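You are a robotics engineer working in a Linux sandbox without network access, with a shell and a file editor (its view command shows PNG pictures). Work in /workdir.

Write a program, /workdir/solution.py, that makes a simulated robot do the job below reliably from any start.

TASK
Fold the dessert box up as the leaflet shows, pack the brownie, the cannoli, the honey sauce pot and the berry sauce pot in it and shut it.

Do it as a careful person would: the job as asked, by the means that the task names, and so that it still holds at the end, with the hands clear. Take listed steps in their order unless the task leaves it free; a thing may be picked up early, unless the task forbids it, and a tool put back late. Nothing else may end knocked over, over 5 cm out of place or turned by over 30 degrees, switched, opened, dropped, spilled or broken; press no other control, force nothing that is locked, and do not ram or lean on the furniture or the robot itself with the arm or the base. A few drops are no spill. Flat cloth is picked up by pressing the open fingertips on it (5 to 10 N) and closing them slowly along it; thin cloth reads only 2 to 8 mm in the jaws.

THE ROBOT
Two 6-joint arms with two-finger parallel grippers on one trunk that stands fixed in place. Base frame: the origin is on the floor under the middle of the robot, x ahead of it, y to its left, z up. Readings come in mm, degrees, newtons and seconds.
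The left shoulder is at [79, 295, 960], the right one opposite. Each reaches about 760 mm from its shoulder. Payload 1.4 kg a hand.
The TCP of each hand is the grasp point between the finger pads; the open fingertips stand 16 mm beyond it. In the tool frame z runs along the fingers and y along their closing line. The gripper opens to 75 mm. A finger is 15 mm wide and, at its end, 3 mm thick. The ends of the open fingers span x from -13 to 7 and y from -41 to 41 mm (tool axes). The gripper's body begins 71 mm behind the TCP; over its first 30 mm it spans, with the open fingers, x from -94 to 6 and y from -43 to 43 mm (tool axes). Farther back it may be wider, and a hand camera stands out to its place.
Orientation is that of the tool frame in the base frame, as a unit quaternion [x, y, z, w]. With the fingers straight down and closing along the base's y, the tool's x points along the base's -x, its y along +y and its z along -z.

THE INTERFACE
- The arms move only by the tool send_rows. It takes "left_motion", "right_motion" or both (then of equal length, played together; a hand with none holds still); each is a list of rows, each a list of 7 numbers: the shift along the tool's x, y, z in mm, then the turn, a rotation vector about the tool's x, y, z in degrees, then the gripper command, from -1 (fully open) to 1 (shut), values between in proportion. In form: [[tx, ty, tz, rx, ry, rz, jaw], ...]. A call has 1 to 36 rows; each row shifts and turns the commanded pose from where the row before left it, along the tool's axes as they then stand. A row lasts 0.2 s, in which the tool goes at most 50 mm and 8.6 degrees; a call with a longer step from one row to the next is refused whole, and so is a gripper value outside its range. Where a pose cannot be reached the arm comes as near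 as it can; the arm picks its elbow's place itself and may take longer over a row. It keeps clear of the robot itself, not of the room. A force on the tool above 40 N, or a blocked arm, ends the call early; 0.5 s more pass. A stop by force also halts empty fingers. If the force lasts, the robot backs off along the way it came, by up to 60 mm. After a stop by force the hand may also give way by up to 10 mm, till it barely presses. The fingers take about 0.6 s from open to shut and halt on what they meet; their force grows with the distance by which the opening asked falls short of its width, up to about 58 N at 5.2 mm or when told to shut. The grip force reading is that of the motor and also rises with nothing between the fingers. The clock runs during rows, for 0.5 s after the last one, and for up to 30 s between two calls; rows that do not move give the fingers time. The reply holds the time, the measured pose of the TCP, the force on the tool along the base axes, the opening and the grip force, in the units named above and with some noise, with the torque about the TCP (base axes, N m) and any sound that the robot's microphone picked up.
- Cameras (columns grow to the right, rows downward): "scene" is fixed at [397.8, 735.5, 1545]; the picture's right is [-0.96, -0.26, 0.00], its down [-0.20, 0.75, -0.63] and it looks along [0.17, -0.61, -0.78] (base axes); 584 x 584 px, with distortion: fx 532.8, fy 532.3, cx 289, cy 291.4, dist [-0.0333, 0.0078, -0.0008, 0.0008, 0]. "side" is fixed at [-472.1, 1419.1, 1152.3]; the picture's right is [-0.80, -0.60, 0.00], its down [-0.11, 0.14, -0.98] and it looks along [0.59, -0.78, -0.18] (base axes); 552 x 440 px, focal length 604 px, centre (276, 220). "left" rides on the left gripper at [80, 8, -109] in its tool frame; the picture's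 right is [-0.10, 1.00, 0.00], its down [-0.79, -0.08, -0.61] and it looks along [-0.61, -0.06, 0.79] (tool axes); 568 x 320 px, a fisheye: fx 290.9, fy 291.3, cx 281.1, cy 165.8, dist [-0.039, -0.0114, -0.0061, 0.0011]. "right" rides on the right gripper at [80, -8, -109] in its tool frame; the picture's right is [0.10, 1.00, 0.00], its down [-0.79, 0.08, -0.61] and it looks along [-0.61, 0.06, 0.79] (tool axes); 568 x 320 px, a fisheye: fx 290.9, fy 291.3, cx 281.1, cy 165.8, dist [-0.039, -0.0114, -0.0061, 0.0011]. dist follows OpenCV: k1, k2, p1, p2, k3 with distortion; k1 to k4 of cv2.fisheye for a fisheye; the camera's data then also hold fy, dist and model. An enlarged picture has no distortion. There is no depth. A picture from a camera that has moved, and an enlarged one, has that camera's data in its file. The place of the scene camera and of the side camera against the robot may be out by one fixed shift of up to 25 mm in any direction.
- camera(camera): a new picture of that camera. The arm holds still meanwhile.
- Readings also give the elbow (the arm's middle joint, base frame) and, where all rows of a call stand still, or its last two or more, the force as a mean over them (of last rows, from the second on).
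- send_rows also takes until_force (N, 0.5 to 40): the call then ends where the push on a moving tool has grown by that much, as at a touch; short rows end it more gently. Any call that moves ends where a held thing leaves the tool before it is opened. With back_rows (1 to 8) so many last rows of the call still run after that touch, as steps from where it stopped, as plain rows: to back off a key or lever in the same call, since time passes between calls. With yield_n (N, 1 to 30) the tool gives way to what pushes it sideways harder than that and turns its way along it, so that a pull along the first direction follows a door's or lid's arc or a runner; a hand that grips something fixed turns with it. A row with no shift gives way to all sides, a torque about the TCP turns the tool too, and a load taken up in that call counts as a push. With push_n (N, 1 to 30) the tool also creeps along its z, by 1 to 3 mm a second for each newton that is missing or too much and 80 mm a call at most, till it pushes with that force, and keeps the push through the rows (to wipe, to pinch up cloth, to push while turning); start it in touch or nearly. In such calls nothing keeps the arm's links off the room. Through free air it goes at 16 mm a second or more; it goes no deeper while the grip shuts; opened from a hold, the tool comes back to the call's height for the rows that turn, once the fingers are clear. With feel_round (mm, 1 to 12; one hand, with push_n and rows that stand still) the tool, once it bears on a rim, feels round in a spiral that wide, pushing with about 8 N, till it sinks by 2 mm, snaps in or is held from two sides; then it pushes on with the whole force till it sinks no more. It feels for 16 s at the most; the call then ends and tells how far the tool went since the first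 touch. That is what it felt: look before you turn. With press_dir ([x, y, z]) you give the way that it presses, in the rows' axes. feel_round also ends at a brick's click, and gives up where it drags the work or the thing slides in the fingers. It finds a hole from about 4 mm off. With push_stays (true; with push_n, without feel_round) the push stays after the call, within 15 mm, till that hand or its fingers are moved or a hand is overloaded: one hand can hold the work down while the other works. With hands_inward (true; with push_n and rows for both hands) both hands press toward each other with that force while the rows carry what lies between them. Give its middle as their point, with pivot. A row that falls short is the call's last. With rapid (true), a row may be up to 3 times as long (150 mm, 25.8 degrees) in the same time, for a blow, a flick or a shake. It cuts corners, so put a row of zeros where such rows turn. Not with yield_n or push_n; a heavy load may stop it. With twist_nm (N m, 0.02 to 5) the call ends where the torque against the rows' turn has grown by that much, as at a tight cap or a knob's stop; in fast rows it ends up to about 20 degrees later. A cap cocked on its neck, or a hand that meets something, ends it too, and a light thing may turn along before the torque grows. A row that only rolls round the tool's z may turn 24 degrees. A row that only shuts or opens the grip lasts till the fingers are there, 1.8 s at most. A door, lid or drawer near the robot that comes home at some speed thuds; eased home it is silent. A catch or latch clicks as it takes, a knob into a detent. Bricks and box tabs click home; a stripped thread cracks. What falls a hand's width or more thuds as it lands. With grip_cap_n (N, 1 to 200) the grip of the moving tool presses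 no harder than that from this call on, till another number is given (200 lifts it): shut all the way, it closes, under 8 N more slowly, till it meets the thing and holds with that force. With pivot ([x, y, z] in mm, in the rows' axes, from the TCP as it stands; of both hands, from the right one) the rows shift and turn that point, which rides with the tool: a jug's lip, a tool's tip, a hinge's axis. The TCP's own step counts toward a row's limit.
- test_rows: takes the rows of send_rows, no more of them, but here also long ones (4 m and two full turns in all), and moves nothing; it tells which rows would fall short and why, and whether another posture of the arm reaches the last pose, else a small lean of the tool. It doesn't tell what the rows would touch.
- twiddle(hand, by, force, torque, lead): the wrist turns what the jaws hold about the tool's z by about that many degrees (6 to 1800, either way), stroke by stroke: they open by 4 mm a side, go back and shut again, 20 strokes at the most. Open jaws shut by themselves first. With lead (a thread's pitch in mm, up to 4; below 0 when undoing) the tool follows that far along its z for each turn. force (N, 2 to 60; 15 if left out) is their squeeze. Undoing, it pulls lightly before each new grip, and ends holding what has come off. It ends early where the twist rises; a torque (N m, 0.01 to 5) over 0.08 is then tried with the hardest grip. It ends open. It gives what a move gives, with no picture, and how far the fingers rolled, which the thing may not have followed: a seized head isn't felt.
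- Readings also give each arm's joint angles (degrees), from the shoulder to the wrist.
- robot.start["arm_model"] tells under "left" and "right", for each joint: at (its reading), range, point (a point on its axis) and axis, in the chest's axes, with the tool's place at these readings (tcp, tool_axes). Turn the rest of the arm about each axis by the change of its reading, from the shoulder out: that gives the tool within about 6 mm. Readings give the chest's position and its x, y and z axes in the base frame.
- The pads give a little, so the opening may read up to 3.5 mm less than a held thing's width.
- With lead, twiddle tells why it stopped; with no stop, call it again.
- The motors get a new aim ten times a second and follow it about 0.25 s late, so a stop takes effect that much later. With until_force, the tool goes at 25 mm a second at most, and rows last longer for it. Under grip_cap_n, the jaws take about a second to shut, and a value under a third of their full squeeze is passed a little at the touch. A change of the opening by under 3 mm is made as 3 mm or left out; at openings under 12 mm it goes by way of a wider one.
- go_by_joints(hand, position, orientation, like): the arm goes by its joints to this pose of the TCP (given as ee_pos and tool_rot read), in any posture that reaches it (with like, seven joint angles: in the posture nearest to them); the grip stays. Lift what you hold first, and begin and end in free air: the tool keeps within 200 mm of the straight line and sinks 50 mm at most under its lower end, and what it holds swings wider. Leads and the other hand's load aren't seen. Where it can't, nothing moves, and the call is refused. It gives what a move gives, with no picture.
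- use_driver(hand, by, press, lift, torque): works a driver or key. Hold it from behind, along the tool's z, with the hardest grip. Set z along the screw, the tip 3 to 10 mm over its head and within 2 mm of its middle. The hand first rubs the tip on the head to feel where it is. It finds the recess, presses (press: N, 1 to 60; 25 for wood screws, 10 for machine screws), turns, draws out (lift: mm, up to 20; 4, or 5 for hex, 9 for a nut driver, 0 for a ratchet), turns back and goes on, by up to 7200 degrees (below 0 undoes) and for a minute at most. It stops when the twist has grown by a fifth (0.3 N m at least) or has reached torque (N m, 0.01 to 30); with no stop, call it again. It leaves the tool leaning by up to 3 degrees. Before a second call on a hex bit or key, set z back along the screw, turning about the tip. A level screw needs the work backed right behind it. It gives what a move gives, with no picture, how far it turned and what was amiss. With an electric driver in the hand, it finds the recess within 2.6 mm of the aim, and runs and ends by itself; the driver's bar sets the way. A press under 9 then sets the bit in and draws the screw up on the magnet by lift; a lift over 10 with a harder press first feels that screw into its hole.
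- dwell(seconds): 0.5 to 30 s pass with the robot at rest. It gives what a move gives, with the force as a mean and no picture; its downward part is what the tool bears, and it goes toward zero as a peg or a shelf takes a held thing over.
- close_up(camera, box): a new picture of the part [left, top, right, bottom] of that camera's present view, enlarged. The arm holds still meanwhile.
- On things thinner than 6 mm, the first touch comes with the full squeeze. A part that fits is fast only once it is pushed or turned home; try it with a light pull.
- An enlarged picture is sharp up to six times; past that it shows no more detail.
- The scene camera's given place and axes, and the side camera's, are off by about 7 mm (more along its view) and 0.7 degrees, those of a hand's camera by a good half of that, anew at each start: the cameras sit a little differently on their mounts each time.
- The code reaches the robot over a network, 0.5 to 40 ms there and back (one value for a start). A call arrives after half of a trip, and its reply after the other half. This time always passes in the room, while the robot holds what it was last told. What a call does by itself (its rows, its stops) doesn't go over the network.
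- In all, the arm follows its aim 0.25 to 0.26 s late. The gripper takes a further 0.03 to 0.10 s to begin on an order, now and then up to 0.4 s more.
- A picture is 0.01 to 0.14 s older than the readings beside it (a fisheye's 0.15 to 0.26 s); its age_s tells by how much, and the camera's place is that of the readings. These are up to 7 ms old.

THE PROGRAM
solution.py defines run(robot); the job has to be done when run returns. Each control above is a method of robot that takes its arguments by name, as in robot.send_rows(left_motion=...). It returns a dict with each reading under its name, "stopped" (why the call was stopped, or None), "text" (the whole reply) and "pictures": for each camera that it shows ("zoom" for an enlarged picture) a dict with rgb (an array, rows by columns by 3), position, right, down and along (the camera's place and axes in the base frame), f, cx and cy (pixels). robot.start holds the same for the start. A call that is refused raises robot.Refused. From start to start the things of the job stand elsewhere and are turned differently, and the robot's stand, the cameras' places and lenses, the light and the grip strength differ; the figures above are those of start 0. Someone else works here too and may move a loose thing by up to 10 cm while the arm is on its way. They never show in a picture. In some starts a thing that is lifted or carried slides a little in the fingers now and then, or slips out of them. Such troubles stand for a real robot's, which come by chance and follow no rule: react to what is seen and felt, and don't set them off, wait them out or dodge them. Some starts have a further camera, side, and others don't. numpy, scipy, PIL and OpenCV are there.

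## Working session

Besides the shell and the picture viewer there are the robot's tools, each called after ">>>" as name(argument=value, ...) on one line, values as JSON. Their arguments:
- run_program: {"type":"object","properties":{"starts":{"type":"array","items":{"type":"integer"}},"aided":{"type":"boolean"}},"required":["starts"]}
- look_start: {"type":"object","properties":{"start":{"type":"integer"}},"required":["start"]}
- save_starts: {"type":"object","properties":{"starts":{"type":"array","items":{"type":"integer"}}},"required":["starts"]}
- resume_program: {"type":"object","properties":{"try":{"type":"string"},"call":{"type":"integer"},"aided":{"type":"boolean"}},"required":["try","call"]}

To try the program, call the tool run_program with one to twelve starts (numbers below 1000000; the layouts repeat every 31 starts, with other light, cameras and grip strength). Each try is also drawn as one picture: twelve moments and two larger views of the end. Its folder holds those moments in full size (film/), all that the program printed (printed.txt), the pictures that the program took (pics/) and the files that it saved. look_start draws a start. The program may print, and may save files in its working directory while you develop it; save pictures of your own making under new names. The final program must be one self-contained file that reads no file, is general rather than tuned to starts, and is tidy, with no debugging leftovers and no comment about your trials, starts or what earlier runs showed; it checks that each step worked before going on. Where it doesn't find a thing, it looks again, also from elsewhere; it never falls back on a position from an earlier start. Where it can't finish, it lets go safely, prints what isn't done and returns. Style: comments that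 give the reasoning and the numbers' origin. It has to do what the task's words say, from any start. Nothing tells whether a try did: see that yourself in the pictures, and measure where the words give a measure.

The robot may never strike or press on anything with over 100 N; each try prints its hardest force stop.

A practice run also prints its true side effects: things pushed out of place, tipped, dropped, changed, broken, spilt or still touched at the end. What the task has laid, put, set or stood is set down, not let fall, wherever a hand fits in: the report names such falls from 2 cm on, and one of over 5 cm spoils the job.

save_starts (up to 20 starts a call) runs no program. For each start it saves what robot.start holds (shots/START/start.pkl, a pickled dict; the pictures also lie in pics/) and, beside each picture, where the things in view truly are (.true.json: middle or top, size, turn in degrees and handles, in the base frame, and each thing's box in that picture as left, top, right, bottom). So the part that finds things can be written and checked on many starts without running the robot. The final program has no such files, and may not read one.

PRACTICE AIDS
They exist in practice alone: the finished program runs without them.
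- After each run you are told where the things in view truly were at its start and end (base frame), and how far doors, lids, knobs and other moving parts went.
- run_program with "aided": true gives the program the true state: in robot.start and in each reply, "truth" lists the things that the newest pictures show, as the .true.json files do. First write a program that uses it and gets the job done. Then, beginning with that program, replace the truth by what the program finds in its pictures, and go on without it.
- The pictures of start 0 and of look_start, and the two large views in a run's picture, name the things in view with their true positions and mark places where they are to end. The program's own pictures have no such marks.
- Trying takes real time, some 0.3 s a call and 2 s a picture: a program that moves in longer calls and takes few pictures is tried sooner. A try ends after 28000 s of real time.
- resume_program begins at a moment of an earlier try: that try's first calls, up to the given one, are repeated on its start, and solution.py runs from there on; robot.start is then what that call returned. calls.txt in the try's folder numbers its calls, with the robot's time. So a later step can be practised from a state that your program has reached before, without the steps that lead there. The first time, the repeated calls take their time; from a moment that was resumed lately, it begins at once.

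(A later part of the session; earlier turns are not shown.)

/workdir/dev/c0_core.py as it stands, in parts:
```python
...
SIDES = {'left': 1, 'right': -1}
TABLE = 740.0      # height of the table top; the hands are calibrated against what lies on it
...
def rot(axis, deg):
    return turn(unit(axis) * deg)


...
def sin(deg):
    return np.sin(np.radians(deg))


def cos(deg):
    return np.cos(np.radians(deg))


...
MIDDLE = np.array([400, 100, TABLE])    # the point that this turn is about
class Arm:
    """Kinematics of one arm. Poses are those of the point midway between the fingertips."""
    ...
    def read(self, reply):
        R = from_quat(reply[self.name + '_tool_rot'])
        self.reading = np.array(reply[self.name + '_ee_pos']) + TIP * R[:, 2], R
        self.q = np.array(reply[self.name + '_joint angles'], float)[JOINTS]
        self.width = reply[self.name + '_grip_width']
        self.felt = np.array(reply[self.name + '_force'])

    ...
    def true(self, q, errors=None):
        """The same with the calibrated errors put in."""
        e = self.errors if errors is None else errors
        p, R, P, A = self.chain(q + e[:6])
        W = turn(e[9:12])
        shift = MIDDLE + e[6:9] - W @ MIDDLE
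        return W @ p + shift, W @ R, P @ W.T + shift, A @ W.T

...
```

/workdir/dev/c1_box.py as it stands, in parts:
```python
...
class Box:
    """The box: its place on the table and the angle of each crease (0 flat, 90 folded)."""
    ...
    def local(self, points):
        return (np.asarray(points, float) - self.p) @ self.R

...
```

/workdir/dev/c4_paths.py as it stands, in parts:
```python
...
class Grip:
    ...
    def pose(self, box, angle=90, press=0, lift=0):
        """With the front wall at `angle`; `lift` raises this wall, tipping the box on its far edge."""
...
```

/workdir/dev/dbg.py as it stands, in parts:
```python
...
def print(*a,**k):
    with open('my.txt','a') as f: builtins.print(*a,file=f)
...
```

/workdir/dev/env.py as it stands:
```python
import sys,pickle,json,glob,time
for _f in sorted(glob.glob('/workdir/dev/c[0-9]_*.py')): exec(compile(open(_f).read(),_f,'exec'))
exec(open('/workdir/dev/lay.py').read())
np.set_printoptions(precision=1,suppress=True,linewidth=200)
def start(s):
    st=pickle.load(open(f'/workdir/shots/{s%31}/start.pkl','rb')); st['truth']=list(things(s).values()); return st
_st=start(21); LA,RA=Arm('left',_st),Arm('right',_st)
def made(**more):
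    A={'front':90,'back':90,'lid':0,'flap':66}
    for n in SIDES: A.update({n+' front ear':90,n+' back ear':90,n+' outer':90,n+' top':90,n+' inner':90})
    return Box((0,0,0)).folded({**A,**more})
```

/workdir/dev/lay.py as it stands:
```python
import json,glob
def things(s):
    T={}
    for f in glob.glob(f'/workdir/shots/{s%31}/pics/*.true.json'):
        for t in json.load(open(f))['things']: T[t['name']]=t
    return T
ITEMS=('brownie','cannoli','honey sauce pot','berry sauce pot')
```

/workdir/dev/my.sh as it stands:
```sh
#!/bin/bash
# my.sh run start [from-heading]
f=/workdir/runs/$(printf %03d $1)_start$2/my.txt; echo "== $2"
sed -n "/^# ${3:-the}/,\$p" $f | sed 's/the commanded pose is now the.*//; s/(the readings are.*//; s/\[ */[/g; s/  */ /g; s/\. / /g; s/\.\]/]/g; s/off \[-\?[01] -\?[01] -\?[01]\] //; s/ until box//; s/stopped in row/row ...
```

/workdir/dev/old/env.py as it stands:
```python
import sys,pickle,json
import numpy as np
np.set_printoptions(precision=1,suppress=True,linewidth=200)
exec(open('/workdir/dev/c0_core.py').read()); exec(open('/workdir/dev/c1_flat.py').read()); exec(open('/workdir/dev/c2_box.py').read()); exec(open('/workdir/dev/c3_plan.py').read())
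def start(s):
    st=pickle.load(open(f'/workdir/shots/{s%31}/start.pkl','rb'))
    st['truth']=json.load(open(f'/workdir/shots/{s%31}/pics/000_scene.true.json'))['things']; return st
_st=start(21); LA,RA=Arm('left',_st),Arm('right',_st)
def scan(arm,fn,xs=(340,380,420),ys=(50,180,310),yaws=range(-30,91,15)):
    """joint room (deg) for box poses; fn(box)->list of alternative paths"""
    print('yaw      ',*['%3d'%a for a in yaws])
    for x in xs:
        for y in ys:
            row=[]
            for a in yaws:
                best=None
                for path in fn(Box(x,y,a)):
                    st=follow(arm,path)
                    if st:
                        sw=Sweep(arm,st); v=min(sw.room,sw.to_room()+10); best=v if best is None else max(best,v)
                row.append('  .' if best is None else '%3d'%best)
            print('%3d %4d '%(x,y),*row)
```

```bash
cd /workdir; cat > dev/rl.py <<'E'
"""rl.py run starts...: roll stage summary"""
exec(open('/workdir/dev/env.py').read())
I=lambda v:'('+','.join('%d'%round(x) for x in v)+')'
for s in sys.argv[2:]:
    d=glob.glob('/workdir/runs/%03d_start%s'%(int(sys.argv[1]),s))[0]; L=pickle.load(open(d+'/log.pkl','rb')); T=L[-1]['T']
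    st=pickle.load(open(glob.glob('/workdir/dev/ck/%s_*.pkl'%s)[0],'rb'))['start']; A={n:Arm(n,st) for n in SIDES}; print('==',s)
    txt=open(d+'/my.txt').read(); clicks={int(x) for x in re.findall(r'!! (\d+) \w+ heard: click',txt)}
    for e in L:
        if e['where'][0][0]!='roll_side': continue
        t=e['box']; box=Box((*(rot(Z,T[2])@(np.array([*t[:2],TABLE])-MIDDLE)+MIDDLE)[:2]+T[:2],t[3]+T[2]))
        for arm in A.values(): arm.goal,arm.force,arm.gap,arm.errors=e['arms'][arm.name]; arm.read(e['r'])
        n='right' if e['angles'].get('left outer',0)<20 else 'left'; arm=A[n]
        if arm.width>20 and -arm.force[2]<10 and not arm.pose()[0][2]>TABLE+70: continue
        O,Tp,In=(e['angles'][n+' '+k] for k in('outer','top','inner')); p,R=arm.pose(); g=arm.true(arm.goal)
        y=103+65*cos(O)+7*cos(O+Tp)+64.4*cos(O+Tp+In); z=1.4+65*sin(O)+7*sin(O+Tp)+64.4*sin(O+Tp+In); Rb=box.R.T@R
        print(e['n'],n[0],'O%.1f T%.1f I%.1f y%.1f z%.1f B%.0f F%.0f'%(O,Tp,In,y,z,e['angles']['back'],e['angles']['front']),'tip',I(box.local(p)),'edge',I(box.local(p+R@[6,0,-87])),'yax',I(57.3*Rb[:,1]*np.sign(Rb[1,1])),'f',I(arm.force[:3]@box.R),I(arm.felt@box.R),'w%.1f g%.0f'%(arm.width,e['r'][n+'_grasp_force']),'CLICK'*(e['n'] in clicks))
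E
python3 dev/rl.py 68 9 1 6 28 0 21
```

```text
== 9
201 r O42.6 T47.2 I13.7 y135.8 z115.0 B85 F92 tip (9,-180,79) edge (-29,-236,134) yax (-18,44,32) f (0,0,0) (1,-1,3) w74.8 g0 
206 r O90.1 T67.7 I112.3 y96.5 z4.6 B85 F91 tip (29,-104,14) edge (-33,-102,76) yax (1,57,-1) f (0,1,3) (5,5,-3) w8.4 g54 
207 r O90.4 T91.6 I88.8 y96.4 z1.8 B85 F91 tip (35,-102,18) edge (-32,-98,74) yax (2,57,-2) f (9,-1,-22) (-9,-4,29) w9.6 g10 CLICK
208 r O89.6 T92.4 I87.0 y95.3 z1.8 B88 F91 tip (-29,-103,84) edge (-98,-103,139) yax (0,57,0) f (0,0,0) (5,4,-2) w33.6 g0 
== 1
213 r O49.0 T50.7 I7.9 y125.0 z118.7 B86 F92 tip (11,-177,82) edge (-27,-232,137) yax (-18,44,32) f (0,0,0) (1,-1,3) w75.0 g0 
217 r O90.2 T66.9 I113.1 y96.5 z4.7 B86 F91 tip (29,-104,17) edge (-33,-102,78) yax (1,57,-1) f (0,1,3) (2,3,-2) w8.5 g58 
218 r O90.0 T69.0 I111.0 y96.5 z4.5 B86 F91 tip (33,-102,23) edge (-33,-100,80) yax (1,57,-1) f (9,-1,-22) (-6,-2,21) w9.2 g12 
219 r O89.8 T69.9 I108.7 y94.9 z4.5 B86 F91 tip (39,-96,25) edge (-31,-90,77) yax (3,57,-2) f (9,-1,-22) (-13,0,28) w34.2 g0 
220 r O89.8 T70.0 I108.6 y94.9 z4.4 B86 F91 tip (38,-99,23) edge (-31,-90,74) yax (4,57,-4) f (12,-2,-30) (-13,1,28) w34.2 g0 
221 r O89.8 T69.5 I108.9 y94.7 z4.5 B86 F91 tip (-25,-104,85) edge (-94,-104,139) yax (0,57,0) f (0,0,0) (5,5,-3) w34.2 g0 
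233 r O90.2 T63.7 I116.2 y96.6 z5.1 B85 F91 tip (12,-107,14) edge (-47,-103,77) yax (2,57,-2) f (0,1,3) (4,5,0) w8.7 g57 
234 r O90.0 T69.5 I110.5 y96.4 z4.5 B85 F91 tip (16,-102,20) edge (-48,-98,79) yax (3,57,-1) f (9,-1,-22) (-7,-2,24) w9.5 g13 
235 r O89.8 T69.9 I108.8 y95.0 z4.5 B85 F91 tip (22,-98,21) edge (-46,-89,75) yax (5,57,-3) f (9,-1,-22) (-15,0,28) w34.3 g0 
236 r O89.8 T69.9 I108.7 y94.9 z4.5 B85 F91 tip (22,-99,21) edge (-46,-88,74) yax (6,57,-5) f (12,-2,-30) (-16,0,30) w34.5 g0 
237 r O89.8 T69.5 I109.0 y94.8 z4.5 B85 F91 tip (-35,-105,84) edge (-103,-102,137) yax (2,57,0) f (0,0,0) (6,3,-2) w34.5 g0 
249 r O90.3 T62.8 I117.0 y96.5 z5.2 B85 F91 tip (8,-106,13) edge (-51,-102,77) yax (2,57,-2) f (0,1,3) (4,5,1) w8.5 g57 
250 r O90.0 T69.6 I110.4 y96.4 z4.4 B85 F91 tip (13,-103,21) edge (-51,-99,80) yax (2,57,-1) f (9,-1,-22) (-8,-3,24) w9.4 g14 
251 r O89.8 T70.2 I107.9 y94.3 z4.4 B85 F90 tip (20,-98,19) edge (-48,-90,74) yax (4,57,-3) f (9,-1,-22) (-15,0,28) w34.5 g0 
252 r O89.8 T70.2 I107.8 y94.2 z4.4 B85 F91 tip (21,-100,21) edge (-47,-89,75) yax (5,57,-5) f (12,-2,-30) (-15,1,30) w34.5 g1 
253 r O89.8 T69.6 I108.3 y94.1 z4.5 B85 F91 tip (-36,-105,84) edge (-104,-104,138) yax (1,57,0) f (0,0,0) (5,3,-2) w34.3 g0 
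273 r O90.3 T62.4 I117.4 y96.6 z5.2 B85 F91 tip (21,-105,14) edge (-39,-104,77) yax (1,57,-1) f (0,1,3) (3,8,-1) w8.3 g58 
274 r O90.1 T69.2 I110.8 y96.5 z4.5 B85 F91 tip (24,-103,16) edge (-40,-99,74) yax (1,57,-2) f (9,-1,-22) (-8,-5,28) w10.0 g13 
275 r O89.7 T71.9 I107.2 y95.3 z4.2 B85 F91 tip (31,-93,25) edge (-38,-87,78) yax (4,57,-1) f (9,-1,-22) (-11,-1,27) w33.8 g0 
276 r O89.7 T72.3 I106.7 y95.2 z4.2 B85 F91 tip (30,-95,24) edge (-39,-86,77) yax (5,57,-3) f (12,-2,-30) (-11,-1,28) w33.8 g0 
277 r O89.8 T70.5 I108.5 y95.3 z4.4 B85 F91 tip (-28,-106,83) edge (-97,-105,137) yax (1,57,0) f (0,0,0) (4,6,-2) w34.0 g0 
290 r O90.3 T62.4 I117.4 y96.6 z5.2 B85 F91 tip (21,-105,15) edge (-40,-102,77) yax (2,57,-1) f (0,1,3) (2,7,-1) w8.5 g57 
291 r O90.4 T92.4 I88.0 y96.5 z1.7 B86 F91 tip (26,-102,17) edge (-39,-96,74) yax (3,57,-3) f (9,-1,-22) (-9,-2,27) w9.9 g12 CLICK
292 r O89.6 T93.1 I86.3 y95.3 z1.7 B88 F91 tip (-29,-103,80) edge (-98,-100,135) yax (2,57,0) f (0,0,0) (4,6,-2) w33.8 g0 
== 6
206 r O43.8 T43.5 I16.2 y135.2 z116.0 B89 F92 tip (10,-179,82) edge (-28,-235,137) yax (-18,44,32) f (0,0,0) (1,-1,3) w74.8 g0 
210 r O90.3 T64.9 I115.0 y96.5 z4.9 B86 F91 tip (28,-105,17) edge (-33,-102,79) yax (1,57,-1) f (0,1,3) (3,2,-1) w8.7 g50 
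211 r O90.1 T69.4 I110.6 y96.4 z4.5 B86 F91 tip (30,-101,17) edge (-36,-98,74) yax (1,57,-2) f (9,-1,-22) (-10,-5,29) w9.9 g12 
212 r O89.7 T71.5 I107.6 y95.4 z4.3 B86 F91 tip (36,-94,25) edge (-33,-87,77) yax (3,57,-2) f (9,-1,-22) (-12,0,26) w33.8 g0 
213 r O89.7 T72.2 I106.9 y95.3 z4.2 B86 F91 tip (36,-96,20) edge (-33,-87,73) yax (5,57,-4) f (12,-2,-30) (-12,0,29) w33.8 g0 
214 r O89.8 T70.4 I108.6 y95.3 z4.4 B86 F91 tip (-27,-105,84) edge (-95,-104,137) yax (1,57,0) f (0,0,0) (6,4,-1) w33.8 g0 
234 r O90.0 T69.2 I110.9 y96.6 z4.5 B86 F91 tip (25,-105,15) edge (-37,-104,77) yax (1,57,0) f (0,1,3) (5,9,-3) w8.5 g50 
235 r O90.4 T91.7 I88.7 y96.5 z1.7 B86 F91 tip (27,-100,16) edge (-38,-97,74) yax (1,57,-1) f (9,-1,-22) (-9,-6,28) w10.0 g14 CLICK
236 r O89.6 T92.4 I87.0 y95.3 z1.8 B86 F91 tip (-29,-107,83) edge (-97,-105,137) yax (1,57,0) f (0,0,0) (3,6,-2) w34.2 g0 
== 28
268 r O45.5 T45.0 I4.7 y142.7 z118.9 B88 F92 tip (9,-189,79) edge (-29,-244,135) yax (-17,44,32) f (0,0,0) (1,-1,3) w75.0 g0 
273 r O90.3 T61.9 I117.8 y96.5 z5.3 B88 F91 tip (27,-104,17) edge (-36,-103,78) yax (1,57,0) f (0,1,3) (5,6,-2) w8.4 g52 
274 r O90.0 T69.9 I110.1 y96.4 z4.4 B88 F91 tip (30,-103,19) edge (-36,-100,75) yax (1,57,-1) f (9,-1,-22) (-8,-6,29) w9.8 g14 
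275 r O89.8 T71.4 I107.6 y95.3 z4.3 B88 F91 tip (36,-94,27) edge (-35,-88,78) yax (3,57,-2) f (9,-1,-22) (-10,-1,28) w33.6 g0 
276 r O89.7 T72.1 I106.9 y95.2 z4.2 B88 F91 tip (37,-97,25) edge (-34,-88,76) yax (5,57,-3) f (12,-2,-30) (-11,1,29) w33.9 g0 
277 r O89.8 T70.3 I108.8 y95.4 z4.4 B88 F91 tip (-34,-103,84) edge (-102,-104,139) yax (0,57,1) f (0,0,0) (4,4,-3) w33.9 g0 
298 r O90.0 T70.1 I110.0 y96.5 z4.4 B87 F91 tip (23,-104,15) edge (-39,-103,77) yax (1,57,0) f (0,1,3) (5,9,-4) w8.4 g51 
299 r O90.4 T91.4 I89.0 y96.4 z1.8 B87 F91 tip (29,-102,19) edge (-38,-98,76) yax (2,57,-2) f (9,-1,-22) (-6,-2,28) w10.1 g11 CLICK
300 r O89.6 T91.1 I88.2 y95.2 z1.9 B87 F91 tip (-34,-104,83) edge (-102,-102,137) yax (1,57,0) f (0,0,0) (4,5,-2) w34.2 g0 
== 0
318 r O45.6 T44.7 I1.5 y146.4 z119.2 B87 F92 tip (12,-190,79) edge (-26,-245,134) yax (-18,44,32) f (0,0,0) (1,-2,3) w74.6 g0 
323 r O90.2 T65.4 I114.5 y96.5 z4.9 B87 F91 tip (28,-101,14) edge (-34,-99,75) yax (1,57,-1) f (0,1,3) (5,6,-4) w8.4 g55 
324 r O90.1 T68.9 I111.1 y96.5 z4.5 B87 F91 tip (30,-98,14) edge (-37,-93,70) yax (3,57,-2) f (9,-1,-22) (-12,-3,26) w9.6 g13 
325 r O89.8 T69.9 I108.6 y94.8 z4.5 B87 F91 tip (33,-87,16) edge (-36,-82,70) yax (3,57,-1) f (9,-1,-22) (-12,0,25) w33.2 g0 
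326 r O89.8 T69.9 I108.5 y94.6 z4.5 B87 F91 tip (34,-89,19) edge (-35,-81,72) yax (5,57,-3) f (12,-2,-30) (-11,0,27) w33.4 g0 
327 r O51.4 T45.0 I64.1 y82.1 z80.7 B87 F92 tip (-30,-99,84) edge (-98,-98,138) yax (1,57,0) f (0,0,0) (5,4,-1) w33.6 g0 
343 r O90.4 T57.7 I121.8 y96.5 z5.7 B91 F91 tip (28,-102,9) edge (-33,-100,71) yax (1,57,-1) f (0,1,3) (6,7,-1) w8.4 g39 
344 r O90.4 T59.4 I120.2 y96.5 z5.5 B91 F91 tip (27,-97,14) edge (-37,-96,73) yax (1,57,0) f (9,-1,-22) (-1,3,20) w8.4 g39 
345 r O88.7 T76.6 I84.9 y75.9 z7.6 B90 F91 tip (35,-92,16) edge (-34,-87,70) yax (3,57,-2) f (9,-1,-22) (-11,-1,26) w34.4 g1 
346 r O89.1 T92.0 I71.4 y77.7 z4.8 B90 F91 tip (36,-93,16) edge (-33,-85,70) yax (4,57,-4) f (12,-2,-30) (-13,0,27) w34.6 g1 
347 r O85.9 T60.5 I74.0 y52.8 z28.4 B90 F91 tip (-22,-99,84) edge (-91,-100,138) yax (-1,57,0) f (0,0,0) (4,4,-2) w34.4 g0 
361 r O90.3 T62.1 I117.7 y96.6 z5.2 B90 F91 tip (27,-102,10) edge (-35,-100,72) yax (1,57,-1) f (0,1,3) (5,6,-3) w8.4 g58 
362 r O90.4 T91.6 I88.8 y96.4 z1.8 B90 F91 tip (30,-98,10) edge (-36,-94,67) yax (2,57,-2) f (9,-1,-22) (-11,-6,28) w9.6 g13 CLICK
363 r O89.6 T92.1 I87.3 y95.3 z1.8 B90 F91 tip (-28,-100,83) edge (-97,-99,137) yax (1,57,1) f (0,0,0) (5,4,-2) w33.6 g0 
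447 l O50.6 T50.3 I8.9 y121.1 z119.1 B88 F90 tip (8,179,81) edge (-30,234,137) yax (17,44,-32) f (0,0,0) (0,2,3) w74.8 g0 
466 l O50.3 T77.9 I39.2 y77.3 z71.0 B88 F90 tip (6,85,93) edge (-36,145,140) yax (18,41,-36) f (0,0,0) (-5,5,19) w74.2 g0 
467 l O44.5 T80.9 I37.9 y83.6 z71.2 B88 F90 tip (7,89,90) edge (-36,147,139) yax (18,42,-34) f (0,-1,-2) (-1,4,16) w74.2 g0 
468 r O90.4 T92.2 I88.2 y96.5 z1.7 B88 F90 tip (-14,-92,39) edge (-71,-92,106) yax (0,57,0) f (0,0,-19) (3,4,9) w8.8 g58 
470 l O33.9 T83.5 I34.3 y97.0 z74.4 B85 F90 tip (12,64,22) edge (-48,78,84) yax (7,57,-6) f (0,-1,3) (-2,-8,0) w0.6 g57 
471 l O34.0 T83.5 I34.3 y96.9 z74.4 B86 F90 tip (32,46,26) edge (-38,49,78) yax (0,57,-3) f (9,1,-22) (-1,0,1) w0.0 g44 
472 l O34.1 T83.5 I34.3 y96.8 z74.4 B90 F90 tip (32,44,14) edge (-37,42,67) yax (-3,57,-2) f (9,1,-22) (-6,-5,14) w0.0 g44 
473 l O34.2 T83.5 I34.3 y96.6 z74.4 B90 F90 tip (26,35,14) edge (-44,31,67) yax (-5,57,-2) f (9,2,-22) (-10,-6,16) w33.2 g0 
474 l O34.2 T83.5 I34.3 y96.6 z74.4 B90 F90 tip (29,34,15) edge (-41,28,67) yax (-6,57,-1) f (11,3,-30) (-13,-8,20) w33.2 g0 
475 l O34.5 T83.5 I34.1 y96.4 z74.5 B90 F90 tip (-20,66,90) edge (-89,65,144) yax (-2,57,0) f (0,0,0) (4,-1,-3) w34.0 g0 
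488 l O90.0 T70.0 I110.1 y96.5 z4.4 B88 F90 tip (23,104,16) edge (-38,104,79) yax (-1,57,0) f (0,-1,3) (0,-6,2) w8.4 g41 
489 l O90.4 T92.6 I87.8 y96.5 z1.6 B88 F90 tip (30,100,22) edge (-36,97,79) yax (-1,57,2) f (9,1,-22) (-3,2,6) w10.0 g8 CLICK
== 21
217 r O48.7 T36.5 I12.7 y137.6 z121.0 B89 F92 tip (10,-189,80) edge (-28,-245,135) yax (-18,44,32) f (0,0,0) (0,-1,3) w74.6 g0 
222 r O90.3 T61.7 I118.0 y96.5 z5.3 B87 F91 tip (27,-102,13) edge (-35,-101,74) yax (0,57,-1) f (0,1,3) (6,4,-4) w8.3 g53 
223 r O90.2 T68.0 I112.0 y96.5 z4.6 B87 F91 tip (29,-98,14) edge (-36,-96,71) yax (0,57,-2) f (9,-1,-22) (-11,-7,29) w9.5 g14 
224 r O88.5 T77.2 I82.5 y74.0 z8.3 B87 F91 tip (34,-91,18) edge (-35,-86,71) yax (2,57,-2) f (9,-1,-22) (-12,-2,25) w33.6 g1 
225 r O88.7 T76.8 I85.3 y76.5 z7.3 B87 F91 tip (33,-92,18) edge (-36,-85,71) yax (3,57,-3) f (12,-2,-30) (-13,0,28) w33.7 g1 
226 r O85.5 T54.2 I71.8 y47.9 z37.1 B87 F92 tip (-28,-102,85) edge (-96,-102,139) yax (0,57,0) f (0,0,0) (5,3,-1) w33.5 g0 
240 r O90.3 T62.7 I117.1 y96.5 z5.2 B87 F91 tip (16,-104,10) edge (-44,-101,73) yax (1,57,-2) f (0,1,3) (4,7,-3) w8.5 g55 
241 r O90.2 T81.0 I99.3 y96.4 z3.1 B88 F91 tip (18,-98,15) edge (-47,-95,73) yax (2,57,-1) f (9,-1,-22) (-7,-2,21) w9.4 g12 CLICK
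242 r O89.6 T81.3 I98.0 y95.3 z3.1 B88 F91 tip (-33,-101,86) edge (-102,-100,140) yax (1,57,1) f (0,0,0) (5,4,-2) w34.3 g0 
```

```bash
cd /workdir; python3 dev/lg.py 68 0 436 476 l y | cut -c1-170; echo; python3 dev/lg.py 68 24 254 283 r -y | cut -c1-170; W=150 dev/my.sh 68 0 "the left wall" | head -40
```

```text
436 854 lift_side:1648 L(-24,54,81) e(-6,-1,-3)/1 f(1,-1,-3) F(-1,2,5) w0  lT=68
437 855 lift_side:1648 L(-17,54,57) e(0,0,2)/1 f(2,0,-3) F(-2,1,6) w0  lT=89 lI=20
438 859 lift_side:1649 L(-17,54,55) e(0,-1,0)/0 f(2,0,-3) F(-1,1,6) w0  lT=90 lbe=101
439 861 lift_side:1650 L(-20,201,146) e(-2,0,-4)/0 f(0,0,0) F(-4,-4,1) w0  lT=50 lI=9
440 865 travel:922 L(-47,148,233) e(-1,3,1)/0 f(0,0,0) F(0,1,-3) w75 
445 866 mark:1950 L(-47,147,234) e(0,2,1)/0 f(0,0,0) F(0,1,-3) w75 
446 869 travel:922 L(19,214,93) e(-4,-1,-2)/0 f(0,0,0) F(0,0,2) w75  lO=51
447 871 roll_side:1664 L(19,207,60) e(-4,1,-3)/1 f(0,0,0) F(0,2,3) w75 
448 872 roll_side:1665 L(11,121,42) e(-11,2,-7)/2 f(0,-1,-2) F(0,2,4) w75  lO=88 lT=70 lI=11
449 874 roll_side:1665 L(10,117,42) e(-5,2,-2)/0 f(1,0,-2) F(4,0,-1) w70  lO=90 lT=86 lI=14
450 878 roll_side:1666 L(14,108,16) e(-20,-2,0)/4 f(0,-4,-1) F(1,1,-1) w31 box(431,147,10) lfe=91 lT=93 lI=68 lbe=90
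451 880 let_go:374 L(-19,106,76) e(4,1,4)/1 f(0,0,0) F(5,-1,-1) w51 box(426,153,11) lO=84 lT=62 lI=39
452 881 regain:311 L(-19,107,75) e(4,1,3)/1 f(0,0,0) F(0,1,0) w51 
453 884 travel:922 L(-41,142,233) e(-1,-1,1)/0 f(0,0,0) F(-1,-1,-3) w75  lI=35
458 885 mark:1950 L(-42,142,233) e(-1,-1,1)/0 f(0,0,0) F(-1,-2,-4) w75 
459 887 arrange:1471 L(-36,144,233) e(-1,-1,1)/0 f(0,0,0) F(-2,-1,-3) w75 box(423,151,12) t1
460 888 travel:922 L(-35,145,234) e(0,-2,1)/0 f(0,0,0) F(4,-3,2) w75 box(422,151,12)
465 891 travel:922 L(18,113,78) e(-6,-2,-4)/1 f(0,0,0) F(-1,-1,4) w75  lO=52 lT=66 lI=39
466 892 roll_side:1664 L(18,111,70) e(7,-12,30)/6 f(0,0,0) F(-5,5,19) w74 box(432,142,9) lO=50 lT=78
467 894 roll_side:1665 L(19,117,68) e(8,-12,20)/6 f(0,-1,-2) F(-1,4,16) w74  lO=44 lT=81 lbe=85
468 895 roll_side:1665 L(12,140,49) e(8,13,2)/4 f(1,1,-7) F(3,2,1) w70 box(431,142,10) lO=18 lT=84 lI=49
469 899 roll_side:1666 L(0,80,16) e(-8,-42,2)/9 f(0,-4,-1) F(-9,-3,14) w32 box(441,140,6) lfe=142 lO=34 lI=34 lbe=108
470 901 roll_side:1668 L(12,64,22) e(-7,-48,7)/11 f(0,-1,3) F(-2,-8,0) w1 box(437,143,10) t1 lfe=126 B=85 lbe=126
471 903 roll_side:1676 L(32,46,26) e(7,-30,11)/7 f(9,1,-22) F(-1,0,1) w0 box(436,143,10) lfe=130 lbe=141
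472 906 roll_side:1676 L(32,44,14) e(6,-25,-1)/5 f(9,1,-22) F(-6,-5,14) w0 box(433,149,9) lfe=99 B=90 lbe=144
473 907 roll_side:1676 L(24,51,14) e(5,-33,-1)/6 f(9,2,-22) F(-10,-6,16) w33 box(435,153,7) lbe=133
474 909 roll_side:1676 L(27,50,14) e(9,-35,-1)/7 f(11,3,-30) F(-13,-8,20) w33 box(436,153,7) lbe=135
475 912 roll_side:1678 L(-21,83,90) e(3,0,3)/0 f(0,0,0) F(4,-1,-3) w34 box(422,145,11) lfe=85 lbe=97
476 913 regain:311 L(-22,85,90) e(2,2,3)/0 f(0,0,0) F(-1,1,-1) w34 

254 498 travel:922 R(24,-214,96) e(0,2,0)/0 f(0,0,0) F(0,0,3) w74 box(415,135,6)
255 499 roll_side:1664 R(23,-207,63) e(1,-1,0)/0 f(0,0,0) F(0,-1,4) w74 box(416,136,6)
256 501 roll_side:1665 R(18,-124,43) e(-4,-4,-7)/1 f(0,1,-2) F(-5,-4,3) w75  rO=89 rT=53 rI=28
257 502 roll_side:1665 R(11,-115,41) e(-3,-1,-3)/1 f(0,0,-2) F(-6,-4,3) w70  rT=61 rI=37
258 506 roll_side:1666 R(20,-114,22) e(-13,-6,5)/3 f(0,4,-1) F(0,-1,0) w37 box(417,137,6) rT=64 rI=91 rfe=94 rbe=95
259 508 roll_side:1666 R(23,-111,17) e(-7,-4,0)/2 f(0,4,-1) F(-2,-4,8) w32 box(419,138,7) rI=96
260 510 roll_side:1668 R(27,-111,16) e(-3,-3,1)/1 f(0,1,3) F(4,3,-2) w8 box(419,139,7) rT=62 rI=118 rfe=90 rbe=90
261 512 roll_side:1676 R(32,-108,23) e(-1,5,8)/3 f(9,-1,-22) F(-4,-2,20) w9  rT=69 rI=111
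262 514 roll_side:1676 R(36,-113,24) e(4,13,8)/2 f(9,-1,-22) F(-13,-1,29) w35  rT=92 rI=66
263 515 roll_side:1676 R(36,-116,22) e(4,12,6)/1 f(12,-2,-30) F(-12,1,28) w34  rT=94
264 518 roll_side:1678 R(-29,-121,84) e(0,1,-3)/1 f(0,0,0) F(6,4,-3) w35  rO=52 rT=51
265 519 regain:311 R(-30,-122,83) e(0,0,-4)/1 f(0,0,0) F(1,0,0) w35 
266 523 travel:922 R(-88,-148,213) e(-2,-1,-3)/0 f(0,0,0) F(0,1,-4) w74 
271 524 mark:1950 R(-88,-148,213) e(-2,-1,-3)/0 f(0,0,0) F(-2,1,-4) w74 
272 528 travel:922 R(23,-156,77) e(-1,0,-3)/0 f(0,0,0) F(1,0,2) w74 
273 530 roll_side:1664 R(22,-152,39) e(-2,1,0)/0 f(0,0,0) F(2,0,3) w74 
274 531 roll_side:1665 R(14,-128,37) e(-8,-8,-13)/2 f(0,1,-2) F(-5,-4,2) w74  rO=63
275 532 roll_side:1665 R(10,-123,35) e(-4,-8,-10)/1 f(0,0,-2) F(-6,-5,2) w70  rO=70
276 536 roll_side:1666 R(7,-115,36) e(-16,11,21)/7 f(0,4,-1) F(-8,-10,18) w57 box(426,147,10) rO=86 rT=-2 rI=122 rbe=110 B=92
277 538 roll_side:1668 R(12,-118,36) e(-11,19,22)/4 f(0,1,3) F(-3,4,7) w57  rbe=108
278 540 roll_side:1668 R(12,-119,36) e(-11,18,21)/3 f(0,1,3) F(-4,4,7) w56 
279 542 roll_side:1668 R(12,-119,36) e(-10,18,21)/3 f(0,1,3) F(-4,2,4) w56  rbe=106
280 544 roll_side:1668 R(13,-119,36) e(-9,18,21)/3 f(0,1,3) F(-4,3,6) w56  rI=123
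281 546 roll_side:1676 R(20,-116,33) e(-4,9,15)/2 f(9,-1,-22) F(-1,0,4) w56 box(427,147,10) rT=8 rI=119 rbe=98
282 548 let_go:374 R(-31,-129,66) e(1,-6,-8)/0 f(0,0,0) F(6,3,-3) w75 box(427,146,9) rO=72 rT=24 rI=74
283 549 regain:311 R(-31,-130,64) e(1,-7,-9)/1 f(0,0,0) F(1,0,0) w75 
== 0
# the left wall
 release box [426 158 7] F=90
 arrange box [426 159 8] 
 [425 155 9] off [-1 -4 1] B=86 lfe=0? lbe=103 lO=0 lT=-0 lI=0 call 409 t810
 [425 155 9] B=87 lfe=99 lbe=103 lO=0 lT=-0 lI=-0 call 427 t838
 [428 152 10] off [2 -0 -0] B=88 lfe=99? lbe=103? lO=48? lT=50 lI=9 call 445 t866
 !! 450 roll_side row 15 (left hand): the force on the tool passed its limit at 40 N 
 [426 153 11] off [-2 1 1] B=88 lfe=90 lbe=90 lO=84 lT=62 lI=35 call 458 t885
 arrange box [422 151 12] off [-4 -2 1] 
 !! 471 roll_side row 5 (left hand): the held thing left the tool; 
 [421 145 11] off [-1 -6 -1] B=88 lfe=85 lbe=97 lO=34 lT=62? lI=34 call 482 t918
 !! 489 roll_side heard: click, click row 8 (left hand): the force on the tool passed its limit at 42 N 
 [422 130 9] off [1 -15 -2] B=89 lfe=90 lbe=90 lO=90 lT=92 lI=87 call 497 t944
# leaning the lid back
# packing the brownie
 site (445,130,39) 12/25 n3
 release box [438 125 41] off [-7 -5 2] F=90
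 [438 125 41] call 533 t994
# packing the cannoli
 [439 125 41] call 562 t1030
# packing the honey sauce pot
 [439 125 41] call 586 t1063
# packing the berry sauce pot
 [439 125 41] call 614 t1098
# the left wing
 arrange box [438 123 41] off [-1 -2 0] 
 [437 120 42] off [-1 -3 1] lid=0? lw=83 call 642 t1139
 [449 116 39] off [12 -4 -3] lid=0? lw=103 call 659 t1166
# the right wing
 site (435,110,-14) 20/24 n3
 release box [450 116 39] F=90
 release box [434 111 -13] F=90
 arrange box [440 110 -11] off [5 -0 3] 
 [443 112 -10] off [3 2 1] lid=0? rw=103 call 711 t1246
# lowering the lid
 site (435,170,-20) 13/35 n19
 release box [440 151 -25] off [5 -19 -5] F=90
 [434 155 -23] off [-6 4 2] lid=45 tuck=63 call 730 t1286
# shutting the lid
```

```bash
cd /workdir; for s in 0 14 17 28 19 3 24; do head -1 runs/068_start$s/my.txt >/dev/null; grep found runs/068_start$s/my.txt; W=140 dev/my.sh 68 $s "the front wall" | sed '/# the right wall/,$d'; done
```

```text
found [483.2 249.8   8.7] T [-0.5 -3.8 -0.3] edge 340.0 ['scene', 'side'] cpu 3
== 0
# the front wall
 [raise_front -8]
trying again: the front wall has not come up
 [481 248 9] off [-2 -2 0] F=0 call 47 t78
 [raise_front -7]
trying again: the front wall has not come up
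 [479 248 9] off [-2 0 0] F=0 call 59 t103
 [raise_front -6]
trying again: the front wall has not come up
 [474 246 10] off [-5 -2 1] F=0 call 80 t151
 [raise_front -2]
trying again: the front wall has not come up
 [495 256 10] off [21 10 0] F=52 call 110 t222
# the tuck flap
 site (430,106,62) -7/3 n25
 release box [437 112 62] off [7 6 -0] F=52
 [438 115 61] off [1 3 -1] tuck=7 call 137 t288
 [439 119 62] off [1 4 1] tuck=69 call 157 t334
# the back wall
 [raise_back -10]
 raise_back box [438 113 64] off [-1 -6 2] B=42 tuck=66
 [433 90 72] off [-4 -23 8] B=82 lid=-0 lbe=-1 rbe=-1 call 189 t410
 [raise_back -8]
 [429 89 71] off [-4 -1 -1] B=97 lid=-14 lbe=-43 rbe=-43 call 209 t463
found [463.3 198.4   2.4] T [-9.8  1.2 -0.6] edge 328.0 ['scene', 'side'] cpu 3
== 14
# the front wall
 [452 202 1] off [4 6 -1] F=0 call 51 t84
trying again: the front wall has not come up
 [443 199 1] off [-9 -3 0] F=0 call 63 t106
 [442 200 1] off [11 -1 -1] F=88 call 88 t153
# the tuck flap
 site (430,106,62) -2/16 n23
 release box [455 186 16] off [16 9 -0] F=61
 release box [437 112 61] off [7 6 -1] F=61
 [441 122 60] off [4 10 -1] tuck=70 call 131 t251
# the back wall
 [raise_back -9]
 raise_back box [439 118 62] off [-2 -4 2] F=46 B=42 tuck=67
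 [432 82 73] off [-7 -36 11] B=58 lid=1 lbe=0 rbe=0 call 163 t330
 site (430,106,62) -2/16 n22
 release box [434 104 61] off [4 -2 -1] F=61
 [raise_back -4]
 [433 102 62] off [-1 -2 1] B=101 lid=0 lbe=-45 rbe=-45 call 195 t417
found [471.9 193.5  12.2] T [-5.3  4.9  1.2] edge 328.0 ['scene', 'side'] cpu 3
== 17
# the front wall
 [495 194 11] off [6 -3 1] F=88 call 64 t116
# the tuck flap
 site (415,146,50) -6/2 n30
 release box [502 188 19] off [8 6 -2] F=60
 release box [415 141 50] off [-0 -5 0] F=60
 [418 150 49] off [3 9 -1] tuck=4 call 98 t194
 site (430,86,62) -1/7 n20
 release box [431 85 62] F=60
 [426 88 61] off [-5 3 -1] tuck=64 call 136 t285
# the back wall
 [raise_back -3]
 !! 143 raise_back left hand out of reach, approached as far as the arm can: row 15 (row 15: the arm would meet the other arm; sh
trying again: out of reach
 !! 144 let_go right hand out of reach, approached as far as the arm can: row 1 (row 1: the arm would meet the other arm; sho
drawing back: out of reach
 [428 87 62] off [2 -1 1] B=-0? lid=9 tuck=50 lbe=1? rbe=0 call 147 t312
 [raise_back -5]
 !! 156 raise_back left hand out of reach, approached as far as the arm can: row 15 (row 15: the arm would meet the other arm; sh
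trying again: out of reach
 !! 157 let_go right hand out of reach, approached as far as the arm can: row 1 (row 1: the arm would meet the other arm; sho
drawing back: out of reach
 [430 86 63] off [2 -1 1] B=-0? lid=7 lbe=1? rbe=0 call 160 t338
 [raise_back -8]
 !! 169 raise_back left hand out of reach, approached as far as the arm can: row 15 (row 15: the arm would meet the other arm; sh
trying again: out of reach
 !! 170 let_go right hand out of reach, approached as far as the arm can: row 1 (row 1: the arm would meet the other arm; sho
drawing back: out of reach
 [431 81 64] off [1 -5 1] B=-0? lid=7 lbe=1? rbe=0 call 173 t369
 [raise_back -10]
 !! 177 raise_back right hand out of reach, approached as far as the arm can: row 3 (row 3: the arm would meet the other arm; sho
trying again: out of reach
 [428 77 64] off [-3 -4 0] B=-0? lid=6 lbe=1? rbe=0 call 181 t390
STOPPED it did not take in 4 tries
found [436.3 243.  -27.9] T [ 7.1  0.5 -0.9] edge 296.0 ['scene', 'side'] cpu 3
== 28
# the front wall
 [450 237 -26] F=90 call 61 t105
# the tuck flap
 site (400,186,56) -3/18 n17
 release box [455 242 2] off [18 -5 0] F=60
 release box [419 202 55] off [19 16 -1] F=60
 [420 205 55] off [1 3 0] tuck=0 call 95 t170
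 site (400,146,62) -7/3 n26
 release box [407 159 62] off [7 13 0] F=60
 [408 164 61] off [1 5 -1] tuck=0 call 122 t232
 [408 167 61] off [0 3 0] tuck=0 call 136 t267
 [409 170 61] off [1 3 0] tuck=67 call 159 t327
# the back wall
 [raise_back -10]
 raise_back box [408 168 63] off [-1 -2 2] F=38 B=43 tuck=64
 [393 151 61] off [-15 -18 -2] B=101 lid=1 lbe=-42 rbe=-42 call 191 t407
found [406.6  47.   -6.4] T [-8.1  5.8  0.6] edge 232.0 ['scene', 'side'] cpu 3
== 19
# the front wall
 !! 45 curl row 1 (left hand): the force on the tool passed its limit at 40 N 
 [421 64 -5] off [15 17 1] F=21 call 52 t82
 [409 68 -5] F=89 call 72 t117
# the tuck flap
 site (385,146,50) 11/68 n2
 release box [390 156 50] off [5 10 -0] F=62
 [391 160 49] off [1 4 -1] tuck=70 call 106 t188
# the back wall
 raise_back box [388 159 51] off [-3 -1 2] B=44 tuck=61
 [385 157 52] off [-3 -2 1] B=101 lid=0 lbe=-44 rbe=-44 call 138 t257
found [337.1 203.2  29.7] T [ 6.6  0.8 -0.3] edge 196.0 ['scene', 'side'] cpu 3
== 3
# the front wall
 !! 51 curl row 9 (left hand): the force on the tool passed its limit at 40 N 
 [332 199 30] off [-5 -4 0] F=31 call 58 t102
 !! 63 curl row 5 (left hand): the force on the tool passed its limit at 40 N 
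 [328 197 30] off [-4 -2 0] F=31 call 70 t118
 [338 195 28] off [-1 6 0] F=88 call 96 t172
# the tuck flap
 site (370,126,50) 11/81 n5
 release box [374 128 51] off [4 2 1] F=64
 [375 131 51] off [1 3 0] tuck=0 call 117 t209
 [375 133 51] off [0 2 0] tuck=67 call 140 t258
# the back wall
 raise_back box [371 129 53] off [-4 -4 2] B=43 tuck=65
 [369 126 54] off [-2 -3 1] B=102 lid=-0 lbe=-45 rbe=-45 call 173 t327
found [318.8 212.1 -21.8] T [3.3 0.4 0.2] edge 196.0 ['scene', 'side'] cpu 3
== 24
# the front wall
 [336 221 -22] off [3 2 -0] F=89 call 63 t117
# the tuck flap
 site (370,146,50) 12/54 n3
 release box [368 195 12] off [15 12 -2] F=62
 release box [363 149 50] off [-7 3 0] F=62
 [364 152 50] off [1 3 0] tuck=0 call 97 t183
 [369 157 50] off [5 5 0] tuck=6 call 111 t210
 [374 159 50] off [5 2 0] tuck=67 call 134 t261
# the back wall
 raise_back box [368 155 52] off [-6 -4 2] B=42 tuck=64
 [366 152 53] off [-2 -3 1] B=102 lid=-0 lbe=-45 rbe=-45 call 166 t332
```

```bash
cd /workdir; python3 dev/lg.py 68 0 33 42 lr | cut -c1-200 | sed 's/R(2[0-9][0-9].*w75//'; echo; python3 dev/lg.py 68 0 62 76 l x | cut -c1-170; echo; python3 dev/lg.py 68 19 38 46 l x| cut -c1-170;  echo; python3 dev/lg.py 68 3 40 52 l x| cut -c1-170
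```

```text
35 54 mark:1950 L(-193,221,202) e(-3,2,2)/1 f(0,0,0) F(6,1,2) w75 R(-328,-630,200) e(-3,0,0)/0 f(0,0,0) F(3,-2,0) w75 box(483,250,9)
36 58 travel:922 L(-101,-38,43) e(-3,2,-3)/1 f(0,0,0) F(0,1,2) w75 R(-328,-630,200) e(-3,0,0)/0 f(0,0,0) F(3,-2,0) w75 
37 60 curl:1489 L(-101,-39,12) e(-3,1,-2)/1 f(0,0,0) F(1,2,2) w75 R(-328,-630,200) e(-3,1,1)/0 f(0,0,0) F(3,-2,0) w75 
38 61 curl:1489 L(-99,-40,7) e(-4,1,2)/0 f(0,0,0) F(-8,5,8) w75 R(-328,-630,200) e(-3,1,1)/0 f(0,0,0) F(2,-2,1) w75 
39 63 curl:1491 L(-98,-42,7) e(-4,-2,7)/2 f(0,0,-21) F(-7,5,27) w75 R(-328,-630,200) e(-4,1,0)/0 f(0,0,0) F(3,-1,1) w75 
40 64 curl:1495 L(-98,-42,10) e(-2,0,9)/1 f(0,0,-21) F(0,2,22) w63 R(-328,-630,200) e(-4,1,0)/0 f(0,0,0) F(3,-1,0) w75 
41 68 curl:1499 L(-66,-40,14) e(14,2,-8)/3 f(0,0,-21) F(0,1,21) w0 R(-323,-630,200) e(-4,1,0)/0 f(0,0,0) F(2,-1,0) w75 box(478,249,9)
42 70 let_go:374 L(-77,-39,19) e(0,2,-6)/0 f(0,0,0) F(-4,0,1) w0 R(-322,-630,200) e(-4,1,1)/0 f(0,0,0) F(2,-1,1) w75 box(477,249,9)

62 112 curl:1489 L(-63,-41,8) e(-7,-3,2)/1 f(0,0,0) F(-7,1,7) w75 box(479,247,9)
63 113 curl:1491 L(-65,-42,9) e(-9,-6,7)/3 f(0,0,-21) F(-6,2,25) w74 box(481,247,10)
64 115 curl:1495 L(-69,-44,11) e(-3,0,9)/1 f(0,0,-21) F(1,3,21) w60 box(478,248,9)
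65 118 curl:1499 L(-69,-43,14) e(8,2,-2)/1 f(0,0,-21) F(0,0,23) w17 box(477,248,9)
66 121 curl:1502 L(-68,-44,11) e(-31,2,10)/5 f(0,0,-21) F(-4,5,27) w74 
67 123 curl:1495 L(-71,-44,11) e(-6,1,9)/1 f(0,0,-21) F(2,3,21) w58 box(476,248,9)
68 126 curl:1499 L(-69,-43,15) e(8,2,-3)/1 f(0,0,-21) F(3,0,20) w10 box(475,248,9)
69 128 curl:1502 L(-70,-42,10) e(-38,3,11)/7 f(0,0,-21) F(-3,5,28) w74 box(475,247,9)
70 131 curl:1495 L(-75,-42,9) e(-11,3,7)/1 f(0,0,-17) F(1,3,22) w56 
71 134 curl:1499 L(-72,-41,14) e(1,4,-3)/0 f(0,0,-17) F(-2,1,19) w12 box(473,247,9)
72 136 curl:1502 L(-73,-41,10) e(-42,5,11)/8 f(0,0,-17) F(-3,7,29) w74 
73 138 curl:1495 L(-77,-41,9) e(-13,3,8)/2 f(0,0,-17) F(-1,4,22) w54 
74 141 curl:1499 L(-75,-41,14) e(-1,4,-6)/1 f(0,0,-17) F(-3,2,17) w0 box(470,247,9)
75 144 let_go:374 L(-76,-41,13) e(-4,1,-9)/1 f(0,0,0) F(-3,0,0) w0 box(470,246,9)
76 150 travel:922 L(-69,116,244) e(-1,2,2)/0 f(0,0,0) F(5,1,3) w74 box(474,246,10)

38 61 curl:1489 L(-64,58,5) e(-5,5,-1)/1 f(0,0,0) F(-1,2,6) w75 
39 62 curl:1491 L(-63,55,2) e(-7,4,0)/2 f(0,0,-21) F(-4,3,28) w75 
40 64 curl:1495 L(-71,56,5) e(-4,1,3)/1 f(0,0,-21) F(3,-2,20) w59 box(406,48,-6)
41 67 curl:1499 L(-68,59,10) e(-5,4,7)/2 f(0,0,-21) F(-6,1,25) w58  F=41
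42 70 curl:1502 L(-69,58,5) e(-9,4,3)/1 f(0,0,-21) F(2,0,24) w75  F=11
43 71 curl:1495 L(-65,57,7) e(-1,2,4)/0 f(0,0,-21) F(-1,1,16) w60 box(404,48,-6)
44 74 curl:1499 L(-66,62,8) e(-5,7,6)/3 f(0,0,-21) F(-6,1,25) w60  F=52
45 75 curl:1502 L(-67,61,13) e(1,6,37)/45 f(0,0,-21) F(7,-3,4) w75  F=22
46 77 let_go:374 L(-64,64,20) e(-1,-1,-8)/1 f(0,0,0) F(-9,0,2) w75 box(421,50,-7) t3

40 63 curl:1495 L(-61,-39,4) e(-1,0,1)/1 f(0,0,-21) F(1,-3,20) w65 box(334,201,30)
41 66 curl:1499 L(-66,-39,9) e(-5,0,5)/1 f(0,0,-21) F(-4,1,25) w61 box(335,202,30) F=41
42 69 curl:1502 L(-64,-39,4) e(-6,1,2)/1 f(0,0,-21) F(1,-4,21) w75  F=12
43 70 curl:1495 L(-63,-39,4) e(-2,-1,1)/0 f(0,0,-21) F(0,3,15) w60 box(334,200,30)
44 73 curl:1499 L(-65,-36,8) e(-7,1,6)/2 f(0,0,-21) F(-4,1,24) w60  F=54
45 76 curl:1502 L(-64,-37,4) e(-8,1,2)/2 f(0,0,-21) F(0,-2,19) w75  F=17
46 77 curl:1495 L(-63,-38,4) e(-1,1,1)/0 f(0,0,-17) F(-1,-2,15) w58 box(333,200,30)
47 80 curl:1499 L(-64,-37,7) e(-7,1,5)/1 f(0,0,-17) F(-4,2,21) w58  F=60
48 83 curl:1502 L(-63,-37,3) e(-9,1,2)/2 f(0,0,-17) F(0,-3,15) w74  F=24
49 89 curl:1495 L(-63,-38,4) e(-3,0,1)/0 f(0,0,-17) F(1,-3,15) w56 box(331,198,30)
50 92 curl:1499 L(-64,-37,10) e(-9,1,7)/2 f(0,0,-17) F(-5,3,20) w52  F=69
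51 94 curl:1502 L(-60,-38,3) e(-11,0,2)/3 f(0,0,-17) F(0,0,2) w75 box(332,199,30) F=31
52 97 let_go:374 L(-59,-37,70) e(2,0,0)/0 f(0,0,0) F(-1,0,-4) w75 
```

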